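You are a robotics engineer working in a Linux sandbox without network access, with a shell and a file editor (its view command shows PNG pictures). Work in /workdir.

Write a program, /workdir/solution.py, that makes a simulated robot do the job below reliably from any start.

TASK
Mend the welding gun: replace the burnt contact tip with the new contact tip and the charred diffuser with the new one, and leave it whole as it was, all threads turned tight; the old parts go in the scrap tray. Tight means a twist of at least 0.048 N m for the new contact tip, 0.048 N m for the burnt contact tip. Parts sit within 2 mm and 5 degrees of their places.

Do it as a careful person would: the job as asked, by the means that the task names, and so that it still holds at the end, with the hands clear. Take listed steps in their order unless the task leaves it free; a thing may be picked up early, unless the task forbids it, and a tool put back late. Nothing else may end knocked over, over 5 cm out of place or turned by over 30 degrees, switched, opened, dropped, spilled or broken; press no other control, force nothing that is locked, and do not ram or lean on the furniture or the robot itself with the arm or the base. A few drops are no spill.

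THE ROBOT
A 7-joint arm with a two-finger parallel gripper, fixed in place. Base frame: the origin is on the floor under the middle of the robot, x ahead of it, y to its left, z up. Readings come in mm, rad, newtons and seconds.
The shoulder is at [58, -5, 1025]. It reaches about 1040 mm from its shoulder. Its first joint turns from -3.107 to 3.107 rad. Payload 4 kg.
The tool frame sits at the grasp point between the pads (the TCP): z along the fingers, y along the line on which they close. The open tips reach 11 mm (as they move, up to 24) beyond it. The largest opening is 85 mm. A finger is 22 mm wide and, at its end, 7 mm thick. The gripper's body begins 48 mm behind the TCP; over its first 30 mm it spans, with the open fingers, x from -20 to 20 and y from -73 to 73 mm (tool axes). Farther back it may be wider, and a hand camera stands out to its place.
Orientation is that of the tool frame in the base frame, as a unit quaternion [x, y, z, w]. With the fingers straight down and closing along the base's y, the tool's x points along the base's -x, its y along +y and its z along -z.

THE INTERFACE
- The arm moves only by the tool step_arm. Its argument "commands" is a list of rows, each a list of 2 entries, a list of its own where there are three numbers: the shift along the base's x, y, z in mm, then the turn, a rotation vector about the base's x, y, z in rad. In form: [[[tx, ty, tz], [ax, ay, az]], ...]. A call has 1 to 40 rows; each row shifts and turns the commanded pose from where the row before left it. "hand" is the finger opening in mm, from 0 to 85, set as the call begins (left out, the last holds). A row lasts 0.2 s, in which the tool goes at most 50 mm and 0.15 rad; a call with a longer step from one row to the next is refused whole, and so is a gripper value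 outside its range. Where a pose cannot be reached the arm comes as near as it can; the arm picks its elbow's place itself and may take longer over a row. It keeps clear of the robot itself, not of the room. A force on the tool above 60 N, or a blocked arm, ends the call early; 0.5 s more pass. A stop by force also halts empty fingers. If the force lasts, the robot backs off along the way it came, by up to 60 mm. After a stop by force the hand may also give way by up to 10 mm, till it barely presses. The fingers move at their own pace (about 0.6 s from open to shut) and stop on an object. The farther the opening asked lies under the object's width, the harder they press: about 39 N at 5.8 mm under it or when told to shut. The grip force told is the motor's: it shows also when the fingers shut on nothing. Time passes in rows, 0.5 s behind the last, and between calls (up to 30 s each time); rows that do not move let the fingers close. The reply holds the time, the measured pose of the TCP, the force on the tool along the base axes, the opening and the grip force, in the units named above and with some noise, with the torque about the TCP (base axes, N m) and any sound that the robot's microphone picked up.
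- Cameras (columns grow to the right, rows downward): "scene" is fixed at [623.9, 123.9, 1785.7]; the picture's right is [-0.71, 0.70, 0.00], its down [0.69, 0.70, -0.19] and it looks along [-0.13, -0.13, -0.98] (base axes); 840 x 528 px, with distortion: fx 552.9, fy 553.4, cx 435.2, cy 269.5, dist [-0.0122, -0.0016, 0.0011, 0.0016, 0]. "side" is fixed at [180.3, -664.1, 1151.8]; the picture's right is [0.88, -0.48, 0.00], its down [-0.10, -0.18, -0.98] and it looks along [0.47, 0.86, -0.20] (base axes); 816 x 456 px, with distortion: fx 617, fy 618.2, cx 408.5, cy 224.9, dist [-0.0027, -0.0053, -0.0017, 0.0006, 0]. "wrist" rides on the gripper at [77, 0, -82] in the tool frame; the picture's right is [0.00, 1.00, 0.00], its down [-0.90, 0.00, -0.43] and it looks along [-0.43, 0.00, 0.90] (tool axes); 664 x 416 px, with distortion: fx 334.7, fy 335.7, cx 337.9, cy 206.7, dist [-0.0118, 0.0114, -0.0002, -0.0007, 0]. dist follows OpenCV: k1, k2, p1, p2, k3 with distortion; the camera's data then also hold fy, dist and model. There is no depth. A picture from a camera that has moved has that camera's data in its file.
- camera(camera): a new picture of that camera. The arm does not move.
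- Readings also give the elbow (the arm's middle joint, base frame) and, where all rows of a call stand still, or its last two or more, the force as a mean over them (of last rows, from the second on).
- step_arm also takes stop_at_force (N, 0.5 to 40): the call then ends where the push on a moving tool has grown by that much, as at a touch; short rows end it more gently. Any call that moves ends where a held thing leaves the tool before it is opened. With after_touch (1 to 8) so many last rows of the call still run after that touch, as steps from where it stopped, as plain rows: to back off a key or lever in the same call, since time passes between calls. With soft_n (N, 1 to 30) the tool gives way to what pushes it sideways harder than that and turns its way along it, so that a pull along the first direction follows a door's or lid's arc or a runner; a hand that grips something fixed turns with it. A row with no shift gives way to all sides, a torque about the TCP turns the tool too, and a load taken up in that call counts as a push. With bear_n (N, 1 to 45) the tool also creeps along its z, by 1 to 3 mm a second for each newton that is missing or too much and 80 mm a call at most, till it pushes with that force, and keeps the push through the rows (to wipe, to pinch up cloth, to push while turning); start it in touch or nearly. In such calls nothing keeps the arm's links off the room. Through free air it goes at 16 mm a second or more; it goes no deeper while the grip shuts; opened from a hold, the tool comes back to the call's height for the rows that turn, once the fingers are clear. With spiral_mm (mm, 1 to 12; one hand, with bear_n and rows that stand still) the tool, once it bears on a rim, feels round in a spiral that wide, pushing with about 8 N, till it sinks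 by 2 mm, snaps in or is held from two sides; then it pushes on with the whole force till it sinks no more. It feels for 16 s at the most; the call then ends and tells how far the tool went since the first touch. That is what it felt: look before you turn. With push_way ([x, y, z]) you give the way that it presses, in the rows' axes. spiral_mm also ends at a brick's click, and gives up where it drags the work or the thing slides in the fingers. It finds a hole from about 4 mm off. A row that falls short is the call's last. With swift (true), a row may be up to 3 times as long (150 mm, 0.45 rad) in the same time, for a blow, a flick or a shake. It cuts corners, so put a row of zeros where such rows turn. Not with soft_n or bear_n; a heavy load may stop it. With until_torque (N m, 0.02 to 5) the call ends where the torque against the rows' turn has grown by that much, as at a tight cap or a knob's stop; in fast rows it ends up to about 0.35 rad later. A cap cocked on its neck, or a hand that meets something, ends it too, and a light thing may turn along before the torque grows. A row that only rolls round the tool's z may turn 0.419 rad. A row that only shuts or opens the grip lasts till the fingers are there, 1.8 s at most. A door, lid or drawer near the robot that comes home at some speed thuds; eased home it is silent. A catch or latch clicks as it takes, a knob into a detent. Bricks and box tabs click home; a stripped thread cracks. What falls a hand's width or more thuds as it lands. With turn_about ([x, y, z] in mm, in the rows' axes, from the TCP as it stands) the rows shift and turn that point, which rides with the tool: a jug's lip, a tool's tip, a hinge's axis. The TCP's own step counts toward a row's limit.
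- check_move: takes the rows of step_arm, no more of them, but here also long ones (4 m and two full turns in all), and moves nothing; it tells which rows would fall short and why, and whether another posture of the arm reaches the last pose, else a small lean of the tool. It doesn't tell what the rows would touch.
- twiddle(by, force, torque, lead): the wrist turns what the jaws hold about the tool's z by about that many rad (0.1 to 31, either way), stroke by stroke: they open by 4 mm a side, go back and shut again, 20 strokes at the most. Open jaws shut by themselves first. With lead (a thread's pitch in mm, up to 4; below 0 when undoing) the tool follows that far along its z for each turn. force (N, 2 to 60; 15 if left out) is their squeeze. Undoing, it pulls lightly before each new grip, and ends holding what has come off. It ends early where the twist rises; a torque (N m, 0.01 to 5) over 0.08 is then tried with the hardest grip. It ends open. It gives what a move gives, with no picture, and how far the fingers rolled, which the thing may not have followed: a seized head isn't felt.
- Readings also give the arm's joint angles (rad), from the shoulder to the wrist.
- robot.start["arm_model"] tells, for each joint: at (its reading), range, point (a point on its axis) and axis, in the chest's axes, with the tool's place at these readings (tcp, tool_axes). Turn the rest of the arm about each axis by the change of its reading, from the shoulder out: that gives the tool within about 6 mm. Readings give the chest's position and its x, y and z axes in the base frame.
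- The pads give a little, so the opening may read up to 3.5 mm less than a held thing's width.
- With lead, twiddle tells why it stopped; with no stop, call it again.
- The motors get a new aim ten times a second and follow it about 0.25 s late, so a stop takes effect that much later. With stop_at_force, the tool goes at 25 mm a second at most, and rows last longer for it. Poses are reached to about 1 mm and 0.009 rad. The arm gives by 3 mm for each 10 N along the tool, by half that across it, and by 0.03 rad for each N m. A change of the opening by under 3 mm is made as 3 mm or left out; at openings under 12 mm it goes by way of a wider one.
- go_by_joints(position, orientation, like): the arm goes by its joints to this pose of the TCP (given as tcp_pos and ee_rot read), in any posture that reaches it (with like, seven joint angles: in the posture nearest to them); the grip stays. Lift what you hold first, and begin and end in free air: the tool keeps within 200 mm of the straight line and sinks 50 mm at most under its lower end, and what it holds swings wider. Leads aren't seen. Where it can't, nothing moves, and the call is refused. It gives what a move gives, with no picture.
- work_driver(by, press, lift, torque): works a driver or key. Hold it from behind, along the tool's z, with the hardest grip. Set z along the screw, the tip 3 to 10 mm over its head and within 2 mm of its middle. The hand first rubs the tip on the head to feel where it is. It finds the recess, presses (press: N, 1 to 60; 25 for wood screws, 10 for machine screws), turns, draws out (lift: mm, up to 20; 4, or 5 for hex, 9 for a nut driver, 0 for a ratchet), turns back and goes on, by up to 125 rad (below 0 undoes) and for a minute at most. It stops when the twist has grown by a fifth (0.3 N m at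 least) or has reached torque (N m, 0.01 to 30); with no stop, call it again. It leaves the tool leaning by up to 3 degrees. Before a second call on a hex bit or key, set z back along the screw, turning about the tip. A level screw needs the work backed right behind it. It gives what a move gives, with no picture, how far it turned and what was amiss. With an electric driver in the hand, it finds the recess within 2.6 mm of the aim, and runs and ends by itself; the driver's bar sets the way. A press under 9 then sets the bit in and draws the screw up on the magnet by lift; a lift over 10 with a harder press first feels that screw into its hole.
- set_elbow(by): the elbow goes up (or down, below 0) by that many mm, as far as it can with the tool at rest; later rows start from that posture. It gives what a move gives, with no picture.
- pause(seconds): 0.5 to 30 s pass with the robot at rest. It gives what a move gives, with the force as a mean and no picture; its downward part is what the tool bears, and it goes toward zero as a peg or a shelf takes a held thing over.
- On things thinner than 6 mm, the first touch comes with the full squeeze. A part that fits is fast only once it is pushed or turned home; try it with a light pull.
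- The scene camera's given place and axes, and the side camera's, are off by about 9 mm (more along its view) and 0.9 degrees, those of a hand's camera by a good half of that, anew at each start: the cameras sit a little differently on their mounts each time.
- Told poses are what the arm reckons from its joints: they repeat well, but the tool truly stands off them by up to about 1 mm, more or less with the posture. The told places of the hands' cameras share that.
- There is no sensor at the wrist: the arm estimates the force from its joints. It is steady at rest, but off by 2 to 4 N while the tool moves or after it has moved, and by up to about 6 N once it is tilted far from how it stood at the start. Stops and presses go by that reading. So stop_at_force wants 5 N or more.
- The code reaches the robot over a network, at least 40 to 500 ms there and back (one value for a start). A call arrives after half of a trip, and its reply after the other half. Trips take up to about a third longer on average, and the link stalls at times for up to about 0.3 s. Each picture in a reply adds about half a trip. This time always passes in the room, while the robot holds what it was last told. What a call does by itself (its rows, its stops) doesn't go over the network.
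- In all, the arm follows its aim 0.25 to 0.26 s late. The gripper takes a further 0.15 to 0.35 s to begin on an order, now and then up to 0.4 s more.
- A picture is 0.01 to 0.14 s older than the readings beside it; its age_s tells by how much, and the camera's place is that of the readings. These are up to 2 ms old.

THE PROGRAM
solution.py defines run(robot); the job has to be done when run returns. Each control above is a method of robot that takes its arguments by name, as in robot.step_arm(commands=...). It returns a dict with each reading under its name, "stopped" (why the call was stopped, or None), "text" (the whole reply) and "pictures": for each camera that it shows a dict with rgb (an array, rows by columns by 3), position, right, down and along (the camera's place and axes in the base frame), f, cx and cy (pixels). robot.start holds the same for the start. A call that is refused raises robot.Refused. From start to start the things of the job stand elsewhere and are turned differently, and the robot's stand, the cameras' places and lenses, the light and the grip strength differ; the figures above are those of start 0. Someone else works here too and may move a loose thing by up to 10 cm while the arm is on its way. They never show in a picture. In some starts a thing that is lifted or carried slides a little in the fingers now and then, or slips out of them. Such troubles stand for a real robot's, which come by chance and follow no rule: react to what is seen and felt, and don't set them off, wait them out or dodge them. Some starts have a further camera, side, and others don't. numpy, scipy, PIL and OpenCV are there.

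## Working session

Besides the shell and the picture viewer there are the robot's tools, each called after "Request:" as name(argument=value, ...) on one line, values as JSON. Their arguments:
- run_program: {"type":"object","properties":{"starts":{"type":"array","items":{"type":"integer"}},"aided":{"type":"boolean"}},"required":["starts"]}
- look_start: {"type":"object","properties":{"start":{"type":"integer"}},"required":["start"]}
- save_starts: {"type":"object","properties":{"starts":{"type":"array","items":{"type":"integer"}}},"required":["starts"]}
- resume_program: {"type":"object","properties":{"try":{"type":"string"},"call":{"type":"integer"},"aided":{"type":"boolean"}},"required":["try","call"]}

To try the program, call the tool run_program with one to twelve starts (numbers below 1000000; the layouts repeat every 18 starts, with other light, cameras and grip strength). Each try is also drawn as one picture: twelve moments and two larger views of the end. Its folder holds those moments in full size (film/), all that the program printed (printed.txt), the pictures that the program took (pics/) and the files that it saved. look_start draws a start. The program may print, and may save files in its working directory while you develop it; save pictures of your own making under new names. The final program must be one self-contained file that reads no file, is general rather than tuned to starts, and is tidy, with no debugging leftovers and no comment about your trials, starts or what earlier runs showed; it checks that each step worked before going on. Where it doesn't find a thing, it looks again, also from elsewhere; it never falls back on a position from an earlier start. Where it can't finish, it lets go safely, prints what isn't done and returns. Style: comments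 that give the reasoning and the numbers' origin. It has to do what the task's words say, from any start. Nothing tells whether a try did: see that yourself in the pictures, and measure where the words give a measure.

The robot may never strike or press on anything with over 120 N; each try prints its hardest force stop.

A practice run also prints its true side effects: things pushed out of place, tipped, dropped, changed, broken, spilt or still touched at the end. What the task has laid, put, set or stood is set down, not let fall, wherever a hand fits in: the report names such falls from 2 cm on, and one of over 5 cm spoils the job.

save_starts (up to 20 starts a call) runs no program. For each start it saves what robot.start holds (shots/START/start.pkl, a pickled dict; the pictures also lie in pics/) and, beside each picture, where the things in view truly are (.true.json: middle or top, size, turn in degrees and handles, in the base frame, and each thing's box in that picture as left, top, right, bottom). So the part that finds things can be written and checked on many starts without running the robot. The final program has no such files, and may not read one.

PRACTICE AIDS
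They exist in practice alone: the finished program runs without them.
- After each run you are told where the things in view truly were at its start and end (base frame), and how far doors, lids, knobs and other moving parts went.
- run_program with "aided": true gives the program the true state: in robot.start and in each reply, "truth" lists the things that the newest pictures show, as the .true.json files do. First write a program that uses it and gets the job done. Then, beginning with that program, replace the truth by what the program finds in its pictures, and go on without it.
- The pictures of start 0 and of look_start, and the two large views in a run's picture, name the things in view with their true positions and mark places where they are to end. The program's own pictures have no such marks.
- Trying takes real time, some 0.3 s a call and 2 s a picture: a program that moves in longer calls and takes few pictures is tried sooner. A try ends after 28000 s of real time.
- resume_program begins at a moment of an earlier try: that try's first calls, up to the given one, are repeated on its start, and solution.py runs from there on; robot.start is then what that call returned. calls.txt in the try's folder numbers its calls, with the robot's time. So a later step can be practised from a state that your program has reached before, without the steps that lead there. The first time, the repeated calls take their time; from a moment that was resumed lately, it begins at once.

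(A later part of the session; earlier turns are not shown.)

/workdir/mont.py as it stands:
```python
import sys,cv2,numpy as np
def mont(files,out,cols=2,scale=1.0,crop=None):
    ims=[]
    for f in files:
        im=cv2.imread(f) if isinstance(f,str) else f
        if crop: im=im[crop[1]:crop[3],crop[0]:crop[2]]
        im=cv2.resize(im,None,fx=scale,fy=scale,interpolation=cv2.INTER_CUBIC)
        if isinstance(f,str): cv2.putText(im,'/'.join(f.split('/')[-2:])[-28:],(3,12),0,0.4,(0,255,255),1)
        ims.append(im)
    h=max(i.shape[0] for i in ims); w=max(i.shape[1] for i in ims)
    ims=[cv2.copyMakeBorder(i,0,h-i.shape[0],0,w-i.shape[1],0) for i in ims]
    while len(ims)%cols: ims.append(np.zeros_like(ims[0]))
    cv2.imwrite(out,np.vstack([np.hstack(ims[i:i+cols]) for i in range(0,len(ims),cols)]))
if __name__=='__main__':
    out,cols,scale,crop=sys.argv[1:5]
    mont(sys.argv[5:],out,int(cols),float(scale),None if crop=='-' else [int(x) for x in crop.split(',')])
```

```bash
cd /workdir && sed -n 1,480p p3.py
```

```text
# -------------------------------------------------------------------- the arm

STILL = [[0, 0, 0], [0, 0, 0]]
WIDE = 85


class Slip(Exception):
    """The part is not in the fingers, or not where it was seen: it has to be found anew."""


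@dataclass
class Stance:
    """A pose of the tool, with its fingers closing level.

    The camera is on the side opposite to yaw. Pitch leans the fingers away from the
    camera's side, so -90 is a level hand with the camera on top. Yaw is not wrapped:
    the last joint can't turn round and round.
    """
    position: np.ndarray
    yaw: float
    pitch: float = 0.0

    def tool(self):
        ahead = heading(self.yaw)
        cos, sin, _ = heading(self.pitch)
        return np.column_stack([-cos * ahead - sin * UP, heading(self.yaw + 90), sin * ahead - cos * UP])

    @classmethod
    def putting(cls, in_tool, at, yaw, pitch):
        """The stance that brings a point of the tool frame to a point of the room."""
        return cls(at - cls(at, yaw, pitch).tool @ in_tool, yaw, pitch)

    def raised(self, by):
        return Stance(self.position + by * UP, self.yaw, self.pitch)

    def place(self, points):
        return self.position + points @ self.tool.T

    def in_room(self, held):
        return Pose(self.place(held.middle), self.tool @ held.axis)

    def in_hand(self, pose):
        """A part's pose in the tool frame once the pads have centred it between them."""
        flat = np.array([1, 0, 1])
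        return Pose((pose.middle - self.position) @ self.tool * flat, unit(pose.axis @ self.tool * flat))


def lean(held):
    """How far a held part's head is turned from the wrist toward the camera's side.

    Pitching the tool by as much the other way stands the part upright.
    """
    return math.degrees(math.atan2(held.axis[0], -held.axis[2]))


def wrap(angle):
    return (angle + 180) % 360 - 180


def line(corners):
    """Stances along these corners, near enough together for a row each (150 mm a second)."""
    way = [corners[0]]
    for a, b in zip(corners, corners[1:]):
        shift, yaw, pitch = b.position - a.position, b.yaw - a.yaw, b.pitch - a.pitch
        count = max(math.ceil(max(np.linalg.norm(shift) / 30, math.hypot(yaw, pitch) / 7)), 1)
        way += [Stance(a.position + t * shift, a.yaw + t * yaw, a.pitch + t * pitch)
                for t in np.arange(1, count + 1) / count]
    return way


class Arm:
    """The robot's calls, with the newest readings and what the fingers hold."""

    def __init__(self, robot):
        self.robot, self.reading = robot, robot.start
        self.shoulder = np.array(robot.start["chest position"]) + [60, 0, 0]
        self.part = self.held = None     # the part in the fingers, its pose in the tool frame
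        self.meant_yaw = 0.0

    @property
    def position(self):
        return np.array(self.reading["tcp_pos"], float)

    @property
    def tool(self):
        return Rotation.from_quat(self.reading["ee_rot"]).as_matrix()

    @property
    def opening(self):
        return self.reading["gripper_width"]

    @property
    def stance(self):
        tool = self.tool
        yaw = bearing(tool[:, 1]) - 90
        pitch = math.degrees(math.atan2(tool[:, 2] @ heading(yaw), -tool[2, 2]))
        # With the fingers about straight down, the last joint tells the whole turns.
        wound = self.middle_yaw(self.position) + math.degrees(self.reading["joint angles"][6])
        near = wound if abs(pitch) < 10 else self.meant_yaw
        return Stance(self.position, near + wrap(yaw - near), pitch)

    def middle_yaw(self, position):
        """The yaw at which the last joint is in the middle of its range."""
        return bearing(position - self.shoulder) + 180

    def reaches(self, stance):
        """The wrist, 310 mm behind the TCP, gets 735 mm from the shoulder at the most."""
        return 300 < np.linalg.norm(stance.position - 310 * stance.tool[:, 2] - self.shoulder) < 728

    def call(self, control, **arguments):
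        self.reading = getattr(self.robot, control)(**arguments)
        if self.part and ("left the tool" in self.reading["text"] or self.opening < self.part.radius):
            self.part = self.held = None
            raise Slip
        return self.reading

    def rows(self, way):
        """Rows from the measured pose on, so that no error of an earlier move is kept."""
        rows, position, tool = [], self.position, self.tool
        for stance in way:
            turn = Rotation.from_matrix(stance.tool @ tool.T).as_rotvec()
            rows.append([(stance.position - position).tolist(), turn.tolist()])
            position, tool = stance.position, stance.tool
        return rows

    def can_follow(self, way):
        if not all(map(self.reaches, way)):
            return False
        coarse = way[::-1][::len(way) // 40 + 1][::-1]
        return "fall short" not in self.robot.check_move(commands=self.rows(coarse))["text"]

    def follow(self, way):
        """Go along stances through free air. A call turns less than half a turn."""
        for first in range(0, len(way), 24):
            stretch = way[first:first + 24]
            self.meant_yaw = stretch[len(stretch) // 2].yaw
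            self.call("step_arm", commands=self.rows(stretch) + [STILL])
            self.meant_yaw = stretch[-1].yaw
            if np.linalg.norm(self.position - stretch[-1].position) > 15:
                raise Trouble(f"the arm was held up on its way ({self.reading['stopped']})")

    def settle(self, stance):
        """Go the last bit to a stance; the joints stick by up to 1 mm, so it may take some nudges."""
        for _ in range(4):
            turn = Rotation.from_matrix(stance.tool @ self.tool.T).magnitude()
            if np.abs(stance.position - self.position).max() < 0.45 and turn < 0.008:
                break
            self.follow(line([self.stance, stance])[1:])

    def rise(self, by, step=10, **options):
        """Straight up, or down if below 0, with no correction that might push sideways."""
        count = min(math.ceil(abs(by) / step) or 1, 39)
        return self.call("step_arm", commands=[[[0, 0, by / count], [0, 0, 0]]] * count + [STILL], **options)

    def feel_down(self, height):
        """Lower the TCP to that height or to a touch; 7 N is safely over the reading's drift."""
        self.rise(height - self.position[2], step=4, stop_at_force=7)

    def bear_down(self, force, **options):
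        return self.call("step_arm", commands=[STILL] * 8, bear_n=force, push_way=[0, 0, -1], **options)

    def set_hand(self, opening):
        self.call("step_arm", commands=[STILL] * 2, hand=opening)

    def grip(self, part, pose):
        self.set_hand(0)
        if abs(self.opening - 2 * part.radius) > 3.5:
            raise Slip
        self.part, self.held = part, self.stance.in_hand(pose)

    def release(self):
        """Let go and say where the part was left."""
        part, pose = self.part, self.stance.in_room(self.held)
        self.part = self.held = None
        self.set_hand(finger_gap(part))
        return pose

    def view(self):
        picture = self.robot.camera(camera="wrist")["pictures"]["wrist"]
        return View(picture, self.position, self.tool, self.opening)


def finger_gap(part):
    """The opening to go over a part: 7 mm to spare on either side."""
    return 2 * part.radius + 14


# ------------------------------------------------------------------- planning

# The rest of the hand as (x, y, z) ranges in the tool frame, measured in side views:
# links, knuckles, palm, plug, camera, camera housing, wrist.
BODY_BOXES = (((-18, 18), (-55, 55), (-50, -28)), ((-20, 20), (-73, 73), (-100, -48)),
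              ((-37, 37), (-37, 37), (-170, -100)), ((-53, -30), (-17, 17), (-118, -83)),
              ((37, 98), (-17, 17), (-118, -80)), ((33, 78), (-45, 45), (-167, -137)),
              ((-46, 46), (-46, 46), (-360, -170)))


def box_points(box, spacing):
    """Points all over the faces of a box."""
    ticks = [np.linspace(low, high, math.ceil((high - low) / spacing) + 1) for low, high in box]
    points = np.array(list(itertools.product(*ticks)))
    return points[np.isclose(points[:, :, None], box).any((1, 2))]


@functools.cache
def hand_points(*openings):
    """The hand's surface in the tool frame, with its fingers at each of these openings."""
    fingers = [box_points(box, 8) for opening in openings for box in finger_boxes(opening)]
    return np.concatenate(fingers + [box_points(box, 16) for box in BODY_BOXES])


def part_points(part, held):
    r = part.radius
    across, side, height = box_points(((-r, r), (-r, r), (0, part.length)), 8).T[:, :, None]
    return held.at(part, height) + across * np.cross(held.axis, [0, 1, 0]) + side * [0, 1, 0]


def widened(heights, margin):
    return maximum_filter(heights, 2 * round(margin / CELL) + 1)


def sunk(points, heights):
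    """How far the worst of these points lies under the heights."""
    return (heights[cells(points)] - points[:, 2]).max()


class Room:
    """Judges how closely points come to what stands on the bench."""

    def __init__(self, heights):
        self.maps = [(widened(heights, margin), cost) for margin, cost in ((0, 25), (2, 8), (6, 2), (12, 0))]

    def cost(self, points):
        cost = math.inf
        for heights, price in self.maps:
            if sunk(points, heights) > -1:
                break
            cost = price
        return cost


def ranked(options):
    """The stances of (cost, stance) pairs, cheapest first, one for each way of turning the tool."""
    best = {}
    for cost, stance in sorted(options, key=lambda option: option[0]):
        if cost < math.inf:
            best.setdefault((round(stance.yaw), round(stance.pitch)), stance)
    return list(best.values())


class Planner:
    """Chooses stances and ways that keep the hand, and what it holds, off everything else."""

    def __init__(self, arm, bench):
        self.arm, self.bench = arm, bench

    def yaws(self, position, angles=range(0, 360, 15)):
        """These angles as yaws within the last joint's range, each with a small cost for the turn."""
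        middle, now = self.arm.middle_yaw(position), self.arm.stance.yaw
        yaws = [middle + wrap(angle - middle) for angle in angles]
        return [(yaw, abs(yaw - now) / 200 + max(abs(yaw - middle) - 130, 0) / 10)
                for yaw in yaws if abs(yaw - middle) < 172]

    def clear_heights(self, without=None):
        """What the hand stays over in travel: 16 mm covers the corners that the lagging arm cuts."""
        return widened(self.bench.heights(without), 16) + 16

    def go(self, stances, lift=0.0, opening=None):
        """Travel to `lift` over the first of these stances that the arm can reach, and return it."""
        arm = self.arm
        points = hand_points(round(arm.opening), opening or round(arm.opening))
        if arm.part:
            points = np.concatenate([points, part_points(arm.part, arm.held)])
        start, heights = arm.stance, self.clear_heights(arm.part)
        for stance in stances[:12]:
            goal = stance.raised(lift)
            # Far out the arm can't rise much, so it may have to draw in to turn the hand.
            for corners in ([start, goal], [start, self.drawn_in(start), self.drawn_in(goal), goal]):
                way = self.over(corners, points, heights)
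                if arm.can_follow(way + [stance]):
                    arm.follow(way)
                    if opening and abs(arm.opening - opening) > 3:
                        arm.set_hand(opening)
                    return stance
        return None

    def drawn_in(self, stance):
        out = (stance.position - self.arm.shoulder) * [1, 1, 0]
        return Stance(stance.position - unit(out) * max(np.linalg.norm(out) - 520, 0), stance.yaw, stance.pitch)

    @staticmethod
    def over(corners, points, heights):
        """The way along the corners, lifted in one arch that is no higher than it has to be."""
        straight = line(corners)
        low = np.array([stance.position[2] for stance in straight])
        high = low + maximum_filter([max(sunk(s.place(points), heights), 0.0) for s in straight], 3)
        arch = np.minimum(np.maximum.accumulate(high), np.maximum.accumulate(high[::-1])[::-1])
        lifted = [stance.raised(by) for stance, by in zip(straight, arch - low)]
        # A corner that comes twice is a row of rest, which keeps the ends of the way upright.
        return line([corners[0], lifted[0], *lifted, lifted[-1], corners[-1]])[1:]

    def lookouts(self, point, distance, unlike=None):
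        """Stances with a free view of a point, and 30 degrees from the view `unlike`, if given."""
        arm = self.arm
        points = hand_points(round(arm.opening) if arm.part else WIDE)
        heights, clear, options = self.bench.heights(arm.part), self.clear_heights(arm.part), []
        for (yaw, cost), pitch, back in itertools.product(self.yaws(point, range(0, 360, 30)),
                                                          (0, -25, 25), (0, 25, 50, 100, 150)):
            stance = Stance.putting([0, 0, distance + back], point, yaw, pitch)
            sight = unit(stance.place(View.LENS_AT) - point)
            if unlike is not None and sight @ unit(unlike.eye - point) > math.cos(math.radians(30)):
                continue
            hidden = sunk(point + np.arange(45, 150, 5)[:, None] * sight, heights) > 0
            if arm.reaches(stance.raised(20)) and sunk(stance.place(points), clear) <= 0:
                options.append((cost + back / 10 + abs(pitch) / 4 + 30 * hidden, stance))
        return ranked(options)

    def grips(self, part, pose, for_gun):
        """Stances to take a part. With for_gun, those from which it can go right on come first."""
        on_gun = self.bench.on_gun(pose)
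        room = Room(self.bench.heights(without=part, torch=not on_gun))
        points, tip = hand_points(finger_gap(part), 2 * part.radius), fingertip(2 * part.radius)
        hold = pose.at(part, part.hold)
        # The fingertips stay 1.7 mm over what the part rests on.
        spare = hold[2] - pose.middle[2] + (part.length / 2 if pose.standing else part.radius) - 1.7
        angles = range(0, 360, 15) if pose.standing else bearing(pose.axis) + np.array([0, 180])
        pitches = [0] if on_gun else [0, -12, 12, -24, 24, -35, 35, -45, 45]
        options = []
        for (yaw, turn_cost), pitch, across, deepest in itertools.product(
                self.yaws(hold, angles), pitches, [0] if on_gun else [0, -4, 4, -8, 8], (8, 0)):
            cos, sin, _ = heading(pitch)
            depth = min(deepest, (spare - 11 * abs(sin) + across * sin) / cos)
            stance = Stance.putting([across, 0, tip - depth], hold, yaw, pitch)
            held = stance.in_hand(pose)
            cost = turn_cost + abs(pitch) / 6 + abs(across) / 2 + self.hold_cost(part, held, for_gun)
            if cost < math.inf and self.arm.reaches(stance.raised(hover(part, pose, stance))):
                options.append((cost + room.cost(stance.place(points)), stance))
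        return ranked(options)

    @staticmethod
    def hold_cost(part, held, for_gun):
        """Low where the pads cover much of the part's full width, and can put it on the gun."""
        tip = fingertip(2 * part.radius)
        full = [height for height, radius in part.profile if radius == part.radius]
        x, _, z = held.at(part, np.arange(full[0], full[-1], 0.5)[:, None]).T
        covered = 0.5 * ((np.abs(x) < 11) & (z < tip - 1) & (z > tip - 37)).sum()
        if covered < 5:
            return math.inf
        # A part that is pinched by the very ends of the pads is easily pushed out of them.
        cost = max(18 - covered, 0) + 3 * max(4 - (tip - held.at(part, part.hold)[2]), 0)
        if for_gun and not ready_for_gun(part, held):
            # It will have to be laid down first, which takes a hand within 50 degrees of upright.
            cost += 60 if abs(lean(held)) < 140 else math.inf
        return cost

    def on_seat(self):
        """Stances that hold the part upright on its seat."""
        arm, seat = self.arm, self.bench.seat(self.arm.part)
        room = Room(self.bench.heights(without=arm.part, torch=False))
        points, options = hand_points(finger_gap(arm.part)), []
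        for yaw, cost in self.yaws(seat.middle):
            stance = Stance.putting(arm.held.middle, seat.middle, yaw, -lean(arm.held))
            # A level hand comes from the side: pointing straight out, the wrist would flip over.
            strain = 10 * abs(stance.tool[:, 2] @ unit((seat.middle - arm.shoulder) * [1, 1, 0]) - 0.2)
            options.append((cost + strain + 3 * room.cost(stance.place(points)), stance))
        return ranked(options)

    def at_rest(self, spot, for_gun):
        """Stances that rest the held part on a spot; with for_gun, so that a better grip can follow."""
        arm, part = self.arm, self.arm.part
        room, points = Room(self.bench.heights(without=part)), hand_points(finger_gap(part), 2 * part.radius)
        options = []
        for (yaw, cost), tilt in itertools.product(self.yaws(spot), (0, 90, -90, 180)):
            pitch = wrap(tilt - lean(arm.held))
            middle = spot + UP * (part.radius if tilt % 180 else part.length / 2)
            stance = Stance.putting(arm.held.middle, middle, yaw, pitch)
            # Where the fingers would touch first, the part is let down the last few mm.
            drop = max(spot[2] + 1.5 - stance.place(points)[:, 2].min(), 0)
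            axis = stance.tool @ arm.held.axis
            awkward = axis[2] < -0.7 or axis @ unit(arm.shoulder - spot) > 0.7
            if abs(pitch) < 55 and drop < 12:
                cost += abs(pitch) / 6 + 3 * drop + room.cost(stance.raised(drop).place(points))
                options.append((cost + 100 * (for_gun and awkward), stance.raised(drop)))
        return ranked(options)


def ready_for_gun(part, held):
    """Whether a hand that holds the part so can put it on: not from below, nor by its foot."""
    corners = np.array([[x, 0, fingertip(2 * part.radius)] for x in (-11, 11)])
    return -40 < lean(held) < 105 and ((corners - held.at(part, 0)) @ held.axis).min() > part.bare_foot


def hover(part, pose, stance):
    """How far over a grip the fingertips are 20 mm clear of the part's top."""
    top = pose.middle[2] + (part.length / 2 if pose.standing else part.radius)
    return top + 20 - stance.place(hand_points(finger_gap(part)))[:, 2].min()


# -------------------------------------------------------------------- the job

def stances(*rows):
    return [Stance(np.array([x, y, 1090.0]), yaw, pitch) for x, y, yaw, pitch in rows]


# Two tours high over the bench, on which every part of it is seen from several sides.
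TOURS = (stances((500, -120, 90, -20), (500, 100, 90, 0), (560, -60, 180, -20),
                 (540, 240, 180, -30), (480, 330, 270, -20), (500, 100, 270, 0)),
         stances((380, -330, 60, -15), (600, -200, 130, -30), (400, -40, 180, -10), (620, 60, 180, -40),
                 (400, 250, 200, -10), (560, 380, 240, -30), (380, 440, 300, -15)))
SURE = 0.3      # the score from which a close look is believed
TRIES = 8


class Job:
    def __init__(self, robot):
        self.arm = Arm(robot)
        self.bench = self.planner = self.calibration = None

    # ---- looking

    def look(self):
        return self.arm.view().develop(*self.calibration)

    def tour(self, stops):
        """Raw views from the stops of a tour, beginning at its nearer end."""
        arm, views = self.arm, []
        for stop in stops if arm.stance.yaw < 180 else stops[::-1]:
            if self.planner:
                self.planner.go([stop], opening=WIDE)
            else:
                arm.follow(line([arm.stance, stop])[1:])
            views.append(arm.view())
        return views

    def look_over(self, stops):
        views = [view.develop(*self.calibration) for view in self.tour(stops)]
        self.bench.update(views)
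        self.bench.find_tray(views)
        return views

    def look_close(self, point, count=2):
        """Views of a point from different sides."""
        views = []
        for _ in range(count):
            if self.planner.go(self.planner.lookouts(point, 60, views[-1] if views else None), opening=WIDE):
                views.append(self.look())
        return views

    def unfold(self):
        """Bring the arm into its plain posture, elbow up and wrist untwisted, if it is not."""
        arm, joints = self.arm, self.arm.reading["joint angles"]
        if abs(joints[2]) > 0.9 or abs(joints[4]) > 0.9:
            stop = min(TOURS[0], key=lambda stop: abs(stop.yaw - arm.stance.yaw) + 9 * abs(stop.pitch))
            turn = math.radians(stop.yaw - arm.middle_yaw(stop.position))
            with contextlib.suppress(arm.robot.Refused):     # then it works on as it is
                arm.call("go_by_joints", position=stop.position.tolist(),
                         orientation=Rotation.from_matrix(stop.tool).as_quat().tolist(),
                         like=[math.radians(bearing(stop.position - arm.shoulder)), 0.4, 0, 1.2, 0, 1.5, turn])

    def stand_back(self):
        """Take the empty hand high over the middle of the bench."""
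        self.planner.go([Stance(TOURS[0][1].position, yaw) for yaw in (self.arm.stance.yaw, 180)], opening=WIDE)
        self.unfold()

    def survey(self):
        """Calibrate the camera, then find the gun and measure it closely."""
        self.arm.set_hand(WIDE)
        self.unfold()
        views, trouble = [], None
        for stops in TOURS:
            views += self.tour(stops)
            try:
                error, colour, level = calibrate(views)
                self.calibration = error, colour
                self.find_gun(views, level)
                break
            except Trouble as amiss:
```

```bash
cd /workdir && sed -n 480,840p p3.py
```

```text
            except Trouble as amiss:
                trouble = amiss
        else:
            raise trouble
        self.bench.find_tray(views)
        for part in (NEW_TIP, NEW_DIFFUSER):
            for pose in self.bench.search(part, views)[:1]:
                self.bench.parts[part] = pose

    def find_gun(self, views, level):
        bench = Bench(views, level)
        nozzles = [refine(NOZZLE, rough, views, span=21, rises=(-3, 0, 3))
                   for rough in rough_poses(NOZZLE, views, level + NOZZLE.seat, bench.top, lying=False)]
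        nozzle = max(nozzles, key=lambda pose: pose.score, default=None)
        if nozzle is None or nozzle.score < 0.2:
            raise Trouble("the gun can't be found")
        bench.find_gun(nozzle.middle)
        self.bench, self.planner = bench, Planner(self.arm, bench)
        close = self.look_close(nozzle.middle + 20 * UP, count=3)
        nozzle = refine(NOZZLE, nozzle, close, rises=np.arange(-4.5, 5, 1.5))
        if nozzle.score < SURE:
            raise Trouble("the gun's nozzle can't be made out")
        # The seated nozzle gives the bench's level better than the far views do.
        bench.level = nozzle.at(NOZZLE, 0)[2] - NOZZLE.seat
        bench.find_gun(nozzle.middle)
        bench.parts.update({part: bench.seat(part) for part in (NOZZLE, OLD_TIP, OLD_DIFFUSER)})

    def inspect(self, part, rough):
        """The part's pose from close views of where it is thought to be, or None."""
        bench = self.bench
        bench.parts[part] = rough
        views = self.look_close(rough.middle)
        if not views:
            return None
        bench.update(views)
        bench.find_tray(views)
        if bench.on_gun(rough):
            poses = [refine(part, bench.seat(part), views, span=1.5, rises=np.arange(-3, part.travel + 3, 1.5))]
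        else:
            poses = bench.search(part, views, near=rough.middle)
        return poses[0] if poses and poses[0].score > SURE else None

    def guesses(self, part):
        """Where to look for a part: where it was last, then wherever the tours show its like."""
        if part in self.bench.parts:
            yield self.bench.parts[part]
        for stops in TOURS:
            self.bench.parts.pop(part, None)
            tried = []
            for pose in self.bench.search(part, self.look_over(stops)):
                if len(tried) < 3 and pose.score > 0.15 and all(
                        np.linalg.norm(pose.middle - other) > 50 for other in tried):
                    tried.append(pose.middle)
                    yield pose

    def locate(self, part):
        for rough in self.guesses(part):
            pose = self.inspect(part, rough)
            if pose:
                self.bench.parts[part] = pose
                return pose
        self.bench.parts.pop(part, None)
        raise Trouble(f"the {part.name} can't be found")

    def locate_tray(self):
        """Look for the tray where it was, then all over: it may have been moved."""
        bench = self.bench
        if bench.tray and self.planner.go(self.planner.lookouts(bench.tray[0], 170)):
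            if bench.find_tray([self.look()]):
                return
        for stops in TOURS:
            if bench.find_tray(self.look_over(stops)):
                return
        raise Trouble("the scrap tray can't be found")

    # ---- handling

    def go_round(self, part, pose, for_gun=False):
        """Bring the open fingers down round a part; returns its pose as last seen."""
        arm, grips = self.arm, self.planner.grips(part, pose, for_gun)
        lift = hover(part, pose, grips[0]) if grips else 0
        grip = self.planner.go(grips, lift, finger_gap(part))
        if not grip:
            raise Trouble(f"the hand can't get at the {part.name}")
        if not self.bench.on_gun(pose):
            # A last look from right over it shows whether it has rolled or been moved since.
            seen = refine(part, pose, [self.look()], span=3)
            if seen.score < SURE:
                raise Slip
            turn = 0 if pose.standing else wrap(bearing(seen.axis) - bearing(pose.axis))
            grip = Stance.putting(grip.in_hand(pose).middle, seen.middle, grip.yaw + turn, grip.pitch)
            pose = seen
        arm.settle(grip.raised(lift))
        arm.feel_down(grip.position[2])
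        if arm.position[2] > grip.position[2] + 3:
            arm.feel_down(grip.position[2])      # the force's drift alone doesn't stop it twice
        if arm.position[2] > grip.position[2] + 3:
            raise Slip
        arm.settle(grip)
        return pose

    def take(self, part, pose, for_gun=False):
        """Grip a part and lift it clear of the gun or of what it rests on."""
        arm, on_gun = self.arm, self.bench.on_gun(pose)
        if on_gun:
            pose = Pose(np.r_[self.bench.gun[0][:2], pose.middle[2]], UP)
        arm.grip(part, self.go_round(part, pose, for_gun))
        clear = arm.position[2] + (part.travel + 12 if on_gun else 15)
        if on_gun and part is NOZZLE:
            self.twist_off()
        elif on_gun and part in (OLD_TIP, NEW_TIP):
            self.unscrew()
        arm.rise(clear - arm.position[2], step=8)
        if arm.position[2] < clear - 4:
            raise Slip

    def twist_off(self):
        """Work the nozzle off its push fit.

        Far out the shoulder lifts only 19 N, which may be less than the fit holds.
        Twisting to and fro turns most of that friction sideways.
        """
        arm = self.arm
        free = arm.position[2] + NOZZLE.started
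        roomy = math.copysign(0.12, arm.middle_yaw(arm.position) - arm.stance.yaw)
        twist = [[[0, 0, 0], [0, 0, turn]] for turn in [roomy] * 5 + [-roomy] * 5 + [0]]
        for force in (16, 16, 16, 22, 28, 35):
            if arm.call("step_arm", commands=twist, bear_n=force, push_way=[0, 0, 1])["tcp_pos"][2] > free:
                return
        raise Slip

    def unscrew(self):
        """The thread is four turns long; a call does two and a half."""
        arm = self.arm
        part, held, arm.part = arm.part, arm.held, None     # the fingers open between strokes
        for _ in range(4):
            if "come off" in arm.call("twiddle", by=-31, force=60, lead=-THREAD_PITCH)["text"]:
                return arm.grip(part, arm.stance.in_room(held))
        raise Slip

    def carry(self, choices, lift):
        """Carry the held part to `lift` over one of the stances that choices() gives.

        There the hand is turned and shifted by as much as the part has slid in the
        fingers. Returns the stance that is left to go down to, or None.
        """
        arm = self.arm
        for _ in range(3):
            stance = self.planner.go(choices(), lift)
            if not stance:
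                return None
            before, seen = arm.held, fit_in_hand(arm.part, arm.held, self.look())
            if seen.score > SURE / 2:
                arm.held = seen
            turn = wrap(lean(before) - lean(arm.held))
            if abs(turn) < 8:
                stance = Stance.putting(arm.held.middle, stance.place(before.middle), stance.yaw, stance.pitch + turn)
                arm.settle(stance.raised(lift))
                return stance
        return None

    def let_go(self):
        """Open the fingers and draw them up clear of the part."""
        arm, part = self.arm, self.arm.part
        pose = self.bench.parts[part] = arm.release()
        arm.rise(hover(part, pose, arm.stance))
        if abs(arm.stance.pitch) > 60:      # a level hand leaves the arm twisted
            self.stand_back()

    def put_down(self, spot, for_gun=False):
        """Lower the held part on to a spot until it touches, and let go."""
        arm = self.arm
        stance = self.carry(lambda: self.planner.at_rest(spot, for_gun), lift=20)
        if not stance:
            raise Trouble(f"the {arm.part.name} can't be put down")
        for _ in range(2):
            arm.feel_down(stance.position[2] - 8)
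            if arm.position[2] < stance.position[2] + 5:
                break
        self.let_go()

    def park(self):
        self.put_down(self.bench.free_spot(self.arm.part), for_gun=True)

    def put_in_tray(self):
        """Each old part has its own half of the tray, so that neither is set on the other."""
        self.locate_tray()
        middle, angle = self.bench.tray
        others = [pose.middle for part, pose in self.bench.parts.items()
                  if part != self.arm.part and self.bench.in_tray(pose)]
        spots = [middle + side * heading(angle) + TRAY_FLOOR * UP for side in (-28, 28)]
        self.put_down(max(spots, key=lambda spot: min((np.linalg.norm(spot - other) for other in others),
                                                      default=-np.linalg.norm(spot - self.arm.position))))

    def put_on(self):
        """Set the held part on the gun. If the grip won't do for that, it is laid down instead."""
        arm, part = self.arm, self.arm.part
        for _ in range(3):
            lift = part.travel + 16
            stance = ready_for_gun(part, arm.held) and self.carry(self.planner.on_seat, lift)
            if not stance:
                break
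            if self.feel_in(stance) if part is NEW_TIP else self.feel_on(part, stance):
                return self.let_go()
            arm.rise(stance.position[2] + lift - arm.position[2])
        self.park()

    def feel_on(self, part, seated):
        """Lower a part toward the stance in which it is seated, feeling round where it is caught."""
        arm = self.arm
        for attempt in range(3):
            arm.feel_down(seated.position[2] - 4)
            if arm.position[2] < seated.position[2] + part.started:
                arm.bear_down(12 if part is NOZZLE else 5)
                return True
            arm.bear_down(8, spiral_mm=4 + attempt)
        return False

    def feel_in(self, seated):
        """Stand the tip in the mouth of its bore, which it enters by only 3 mm.

        That is too little to tell by height alone, so it has to be caught from the sides
        as well. No stop by force here: a level hand misreads it and then gives way sideways.
        """
        arm = self.arm
        arm.settle(seated.raised(NEW_TIP.travel + 3))
        felt = arm.bear_down(8, spiral_mm=4)
        caught = "it sank" in felt["text"] or np.hypot(*felt["the tool went since the first touch"][:2]) < 1.5
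        return caught and arm.position[2] < seated.position[2] + NEW_TIP.started

    def screw_tight(self, pose):
        """Turn the tip down until a fresh grip gets it no further.

        0.12 N m is two and a half times what counts as tight; the thread bears over 0.2.
        """
        arm = self.arm
        self.go_round(NEW_TIP, Pose(np.r_[self.bench.gun[0][:2], pose.middle[2]], UP))
        tight = False
        for _ in range(5):
            reply = arm.call("twiddle", by=31, force=30, torque=0.12, lead=THREAD_PITCH)
            tight = "rose to the torque" in reply["text"] and abs(reply["fingers rolled"]) < 0.5
            if tight:
                break
        arm.set_hand(finger_gap(NEW_TIP))
        arm.rise(45)
        return tight

    def press_home(self, pose):
        """Press on the nozzle's rim with shut fingertips: its catch takes more than a grip holds."""
        arm, rim = self.arm, self.bench.seat(NOZZLE).at(NOZZLE, NOZZLE.length)
        lift = pose.at(NOZZLE, NOZZLE.length)[2] - rim[2] + 12
        home = self.planner.go([Stance.putting([0, 0, fingertip(0)], rim, yaw, 0)
                                for yaw, _ in sorted(self.planner.yaws(rim), key=lambda yaw: yaw[1])], lift)
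        if not home:
            raise Trouble("the hand can't get over the nozzle")
        arm.set_hand(0)
        arm.settle(home.raised(lift))
        arm.feel_down(home.position[2] - 2)
        heard = ""
        for force in (25, 35, 45, 45):
            heard += arm.bear_down(force)["text"]
            if "snap" in heard:
                break
        arm.rise(50)
        return "snap" in heard or arm.position[2] - 50 < home.position[2] + 1.5

    # ---- the steps

    def lost(self, part):
        """After a slip, note where to look first and let whatever fell come to rest."""
        arm, bench = self.arm, self.bench
        fingers = arm.stance.place(np.array([0, 0, 20]))
        if bench.on_gun(Pose(fingers, UP)):
            bench.parts[part] = bench.seat(part)
        else:
            bench.parts[part] = Pose(np.r_[fingers[:2], bench.level + part.length / 2], UP)
        arm.set_hand(finger_gap(part))
        arm.call("pause", seconds=2)

    def remove(self, part, put, is_there):
        """Take a part off the gun and put it away, until a look shows that it is there."""
        pose = self.bench.parts[part] if self.bench.on_gun(self.bench.parts[part]) else self.locate(part)
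        for _ in range(TRIES):
            if is_there(pose):
                return
            try:
                self.take(part, pose)
                put()
            except Slip:
                self.lost(part)
            pose = self.locate(part)
        raise Trouble(f"the {part.name} can't be put away")

    def install(self, part, fasten=None):
        """Put a part on the gun and fasten it, until a look shows that it is home."""
        fast, fastenings = not fasten, 0
        for _ in range(TRIES + 2):
            pose = self.locate(part)
            gap = pose.middle[2] - self.bench.seat(part).middle[2] if self.bench.on_gun(pose) else math.inf
            if fast and gap < 1.7:
                return
            try:
                if fasten and gap < part.started + 2 and fastenings < 2:
                    fastenings += 1
                    fast = fasten(pose)
                else:
                    fast, fastenings = not fasten, 0
                    self.take(part, pose, for_gun=True)
                    self.put_on()
            except Slip:
                self.lost(part)
        raise Trouble(f"the {part.name} won't go home")

    def scrap(self, part):
        self.remove(part, self.put_in_tray, lambda pose: self.bench.tray and self.bench.in_tray(pose))

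    def steps(self):
        return [("find the gun", self.survey),
                ("take off the nozzle",
                 lambda: self.remove(NOZZLE, self.park, lambda pose: not self.bench.on_gun(pose))),
                ("scrap the burnt tip", lambda: self.scrap(OLD_TIP)),
                ("scrap the charred diffuser", lambda: self.scrap(OLD_DIFFUSER)),
                ("put on the new diffuser", lambda: self.install(NEW_DIFFUSER)),
                ("screw in the new tip", lambda: self.install(NEW_TIP, self.screw_tight)),
                ("press the nozzle home", lambda: self.install(NOZZLE, self.press_home)),
                ("see that the old parts are still in the tray",
                 lambda: [self.scrap(part) for part in (OLD_TIP, OLD_DIFFUSER)])]

    def withdraw(self):
        """Set down whatever is still held, and take the hand up and away from the work."""
        arm = self.arm
        if arm.part:
            try:
                self.park()
            except Trouble:
                arm.feel_down(arm.position[2] - 150)
                self.let_go()
            except Slip:
                pass
        if self.planner:
            self.stand_back()


def run(robot):
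    job = Job(robot)
    steps = job.steps()
    for number, (_, step) in enumerate(steps):
        try:
            step()
        except (Trouble, robot.Refused) as trouble:
            print(f"Stopped: {trouble}. Not done: " + "; ".join(name for name, _ in steps[number:]) + ".")
            break
    else:
        print("The gun is mended and the old parts are in the scrap tray.")
    try:
        job.withdraw()
    except (Trouble, Slip, robot.Refused) as trouble:
        print(f"The hand could not be drawn back: {trouble}.")
```

```bash
cd /workdir && cat dev.py; cat rv.py; cat x1.py; cat x2.py; cat ed.py
```

```text
# ======================= development harness (not part of the final program)
import pickle, time, traceback
np.set_printoptions(precision=1, suppress=True, linewidth=200)
REC = []; T = {}; _run = run; _LOG = open('log.txt', 'w'); NOTE = []
def log(*a):
    print(*a, file=_LOG, flush=True)
def _extra(rep):
    skip=('stops so far','t:','tcp_pos','ee_rot','force:','torque:','gripper_width','grip_force','joint angles','elbow','chest','joints allow','mean force')
    return ' | '.join(l for l in rep['text'].split('\n') if not l.startswith(skip))
class Spy:
    def __init__(s, r): s.r = r; s.start = r.start; s.Refused = r.Refused; s.n = 0; s.t = 0; s.low = 1e9
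    def __getattr__(s, name):
        def f(**kw):
            rep = getattr(s.r, name)(**kw); s.n += 1
            for t in rep.get('truth', []):
                if 'centre' in t: T[t['name']] = t
            if name == 'camera':
                s.pic = rep['pictures']['wrist']; s.truth = rep.get('truth')
            elif name == 'check_move':
                if 'fall short' in rep['text']: log('      check:', rep['text'][:150])
            else:
                s.t = rep['t']; e = _extra(rep); s.low = min(s.low, rep['elbow'][2])
                if e or name != 'step_arm' or 'bear_n' in kw:
                    log('   #%d %.0fs %s' % (s.n, s.t, name), {k: v for k, v in kw.items() if k not in ('commands', 'push_way', 'like', 'orientation')}, rep['tcp_pos'], 'F', rep['force'], 'w', rep['gripper_width'], e.replace('the force on the tool changed by as much as was asked; the commanded pose now lies on the row\'s line, as far along as the tool got','touch').replace('; the commanded pose is now the measured one','')[:260])
            return rep
        return f
def _err(part, pose):
    t = T.get(part.name)
    return '' if t is None else ' err %s tilt %s' % (pose.middle - t['centre'], t['tilt'])
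def _wrap(owner, name, after=None, before=None):
    f = owner[name] if isinstance(owner, dict) else getattr(owner, name)
    def g(*a, **k):
        if before: before(*a, **k)
        r = f(*a, **k)
        if after: after(r, *a, **k)
        return r
    if isinstance(owner, dict): owner[name] = g
    else: setattr(owner, name, g)
def _view(v, arm):
    v.n = len(REC); p = dict(SPY.pic); p['rgb'] = cv2.imencode('.png', p['rgb'])[1]
    REC.append(dict(pic=p, tcp=v.tcp, tool=v.tool, opening=v.opening, truth=SPY.truth, call=SPY.n, part=arm.part and arm.part.name, held=arm.held and (arm.held.middle, arm.held.axis)))
LOG = []
_wrap(Arm, 'view', _view)
def _search(r, b, part, views, near=None):
    log('   search', part.name, [v.n for v in views], [(p.middle.round().tolist(), 'S%d' % p.axis[2] if p.standing else 'L%.0f' % bearing(p.axis), round(p.score, 2)) for p in r[:3]].__repr__().replace('np.float64',''), 'holes %.2f/%.2f' % (hole_depth(part, r[0], views), hole_depth(part, Pose(r[0].middle, -r[0].axis), views)) if r and part.holes else '')
    LOG.append(('search', part.name, [v.n for v in views], near, b.level, b.gun, b.tray, [(p.middle, p.axis, p.score) for p in r]))
_wrap(Bench, 'search', _search)
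def _refine(r, part, rough, views, span=4.5, rises=(0,)):
    if span in (1.5, 3, 4.5):
        log('   refine', part.name, [v.n for v in views], r.middle, 'd', r.middle - rough.middle, '%.2f' % r.score, _err(part, r))
        LOG.append(('refine', part.name, [v.n for v in views], (rough.middle, rough.axis), span, rises, (r.middle, r.axis, r.score)))
_wrap(globals(), 'refine', _refine)
def _hand(r, part, exp, v):
    log('   in hand', part.name, v.n, 'exp', exp.middle, '%.1f' % lean(exp), 'got', r.middle, '%.1f %.2f' % (lean(r), r.score), 'true', (T[part.name]['centre'] - v.tcp) @ v.tool if part.name in T else '', T.get(part.name, {}).get('tilt', ''))
    LOG.append(('hand', part.name, v.n, (exp.middle, exp.axis), (r.middle, r.axis, r.score)))
_wrap(globals(), 'fit_in_hand', _hand)
_wrap(Job, 'inspect', lambda r, j, part, rough: log('  inspect', part.name, '->', r and (r.middle, '%.2f' % r.score, _err(part, r))))
_wrap(Arm, 'grip', lambda r, a, part, pose: log('  grip', part.name, a.position, 'yaw %.0f pitch %.0f w %.1f f %.0f' % (a.stance.yaw, a.stance.pitch, a.opening, a.reading['grip_force']), a.held.middle, '%.0f' % lean(a.held)))
_wrap(Job, 'carry', lambda r, j, *a, **k: log('  carry ->', r and (r.position, round(r.yaw), round(r.pitch)), np.round(j.arm.reading['joint angles'], 1)))
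for _n in ('survey', 'take', 'park', 'put_in_tray', 'put_on', 'screw_tight', 'press_home', 'lost', 'remove', 'install', 'withdraw', 'look_over'):
    _wrap(Job, _n, before=lambda j, *a, _n=_n, **k: log('%s #%d %.0fs' % (_n.upper() if _n in ('lost','look_over') else _n, SPY.n, SPY.t), *[x.name for x in a if isinstance(x, Part)]))
_init = Job.__init__
def _jinit(s, r):
    global JOB
    _init(s, r); JOB = s
Job.__init__ = _jinit
def run(robot):
    global SPY
    SPY = Spy(robot); t0 = time.process_time()
    try:
        _run(SPY)
    finally:
        b = JOB.bench
        pickle.dump(dict(rec=REC, log=LOG, cal=JOB.calibration, bench=b and (b.level, b.gun, b.tray)), open('rec.pkl', 'wb'))
        t = open('log.txt').read()
        print('cpu %.0f elbow %.0f' % (time.process_time() - t0, SPY.low), {k: t.count(k) for k in ('LOST', 'LOOK_OVER', 'left the tool', '-> None', 'check:', 'take #', 'snap', 'thud', 'crack', 'blocked') if t.count(k)})
from full import *
import pickle,time,os,glob
from mont import mont
from tv import draw
np.set_printoptions(precision=2,suppress=True,linewidth=200)
PARTS={p.name:p for p in (NEW_TIP,OLD_TIP,NEW_DIFFUSER,OLD_DIFFUSER,NOZZLE)}
def loadrec(d):
    R=pickle.load(open(d+'/rec.pkl','rb')); V=[]
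    for i,r in enumerate(R['rec']):
        p=dict(r['pic']); p['rgb']=cv2.imdecode(p['rgb'],1)
        v=View(p,r['tcp'],r['tool'],r['opening']).develop(*R['cal']); v.rgb=p['rgb']; v.n=i; v.r=r
        v.T={t['name']:t for t in (r['truth'] or []) if 'centre' in t}
        V.append(v)
    return R,V
class FakeArm(Arm):
    def __init__(s,v,yaw=180):
        s.shoulder=np.array([60,0,1024.8]); s.part=s.held=None; s.meant_yaw=yaw
        s.reading={'tcp_pos':v.tcp,'ee_rot':Rotation.from_matrix(v.tool).as_quat(),'gripper_width':v.opening,'joint angles':[0]*7}
def hmap(b,part,c,half=90,k=4,extra=None):
    h=b.heights(without=part)-b.level; i,j=cells(np.array(c)); n=half//2
    im=cv2.applyColorMap((np.sqrt(h.clip(0,200)/200)*255).astype(np.uint8),cv2.COLORMAP_TURBO)
    im=cv2.resize(im[max(i-n,0):i+n,max(j-n,0):j+n][::-1,::-1],None,fx=k,fy=k,interpolation=cv2.INTER_NEAREST); return im
def run(robot):
    r=robot.start; print(r['tcp_pos'], r['joint angles'])
    def p(r): print(r['t'],r['tcp_pos'], r['force'], r['torque'], np.round(Rotation.from_quat(r['ee_rot']).as_matrix()[:2,2],3).tolist(), _extra(r)[:200], list(r))
    for i in range(2):
        r=robot.step_arm(commands=[[[0,0,0],[0,0,s*.12]] for s in [-1]*5+[1]*5]+[STILL],bear_n=16,push_way=[0,0,1]); p(r)
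        if r['tcp_pos'][2]>915: break
    p(robot.step_arm(commands=[[[0,0,(985-r['tcp_pos'][2])/10],[0,0,0]]]*10+[STILL]))
    robot.camera(camera='wrist')
def _run(robot):
    job=Job(robot); arm=job.arm; job.survey(); b=job.bench
    job.take(NOZZLE,b.parts[NOZZLE])
    st=job.carry(job.planner.on_seat,90)
    arm.feel_down(st.position[2]-4)
    roomy = math.copysign(0.12, arm.middle_yaw(arm.position) - arm.stance.yaw)
    twist = [[[0, 0, 0], [0, 0, turn]] for turn in [roomy] * 5 + [-roomy] * 5 + [0]]
    out=[]
    for f in (12,15,18,21,24,28):
        r=arm.call('step_arm',commands=twist,bear_n=f,push_way=[0,0,-1])
        out.append((f,round(float(r['tcp_pos'][2]-st.position[2]),1),r['force'][0],r['force'][2],r.get('heard')))
        if 'snap' in r['text']: break
    job.let_go(); p=job.locate(NOZZLE)
    print(out,'gap %.1f'%(p.middle[2]-b.seat(NOZZLE).middle[2]),T['gas nozzle']['centre'],T['gas nozzle']['tilt'])
    job.take(NOZZLE,p)
    spot=b.free_spot(NOZZLE)
    yaw=min(job.planner.yaws(spot),key=lambda y:y[1])[0]
    s=Stance.putting(arm.held.at(NOZZLE,0),spot+[0,0,12],yaw,50)
    job.planner.go([s],20); arm.feel_down(s.position[2]); job.let_go(); arm.call('pause',seconds=4)
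    job.look_over(TOURS[0])
    c=np.array(T['gas nozzle']['centre']); b.parts[NOZZLE]=Pose(c,heading(0))
    job.look_close(c,4)
    print(T['gas nozzle'])
def sub(f,pairs):
    s=open(f).read()
    for a,b in pairs:
        assert s.count(a)==1,(f,a,s.count(a))
        s=s.replace(a,b)
    open(f,'w').write(s)
```

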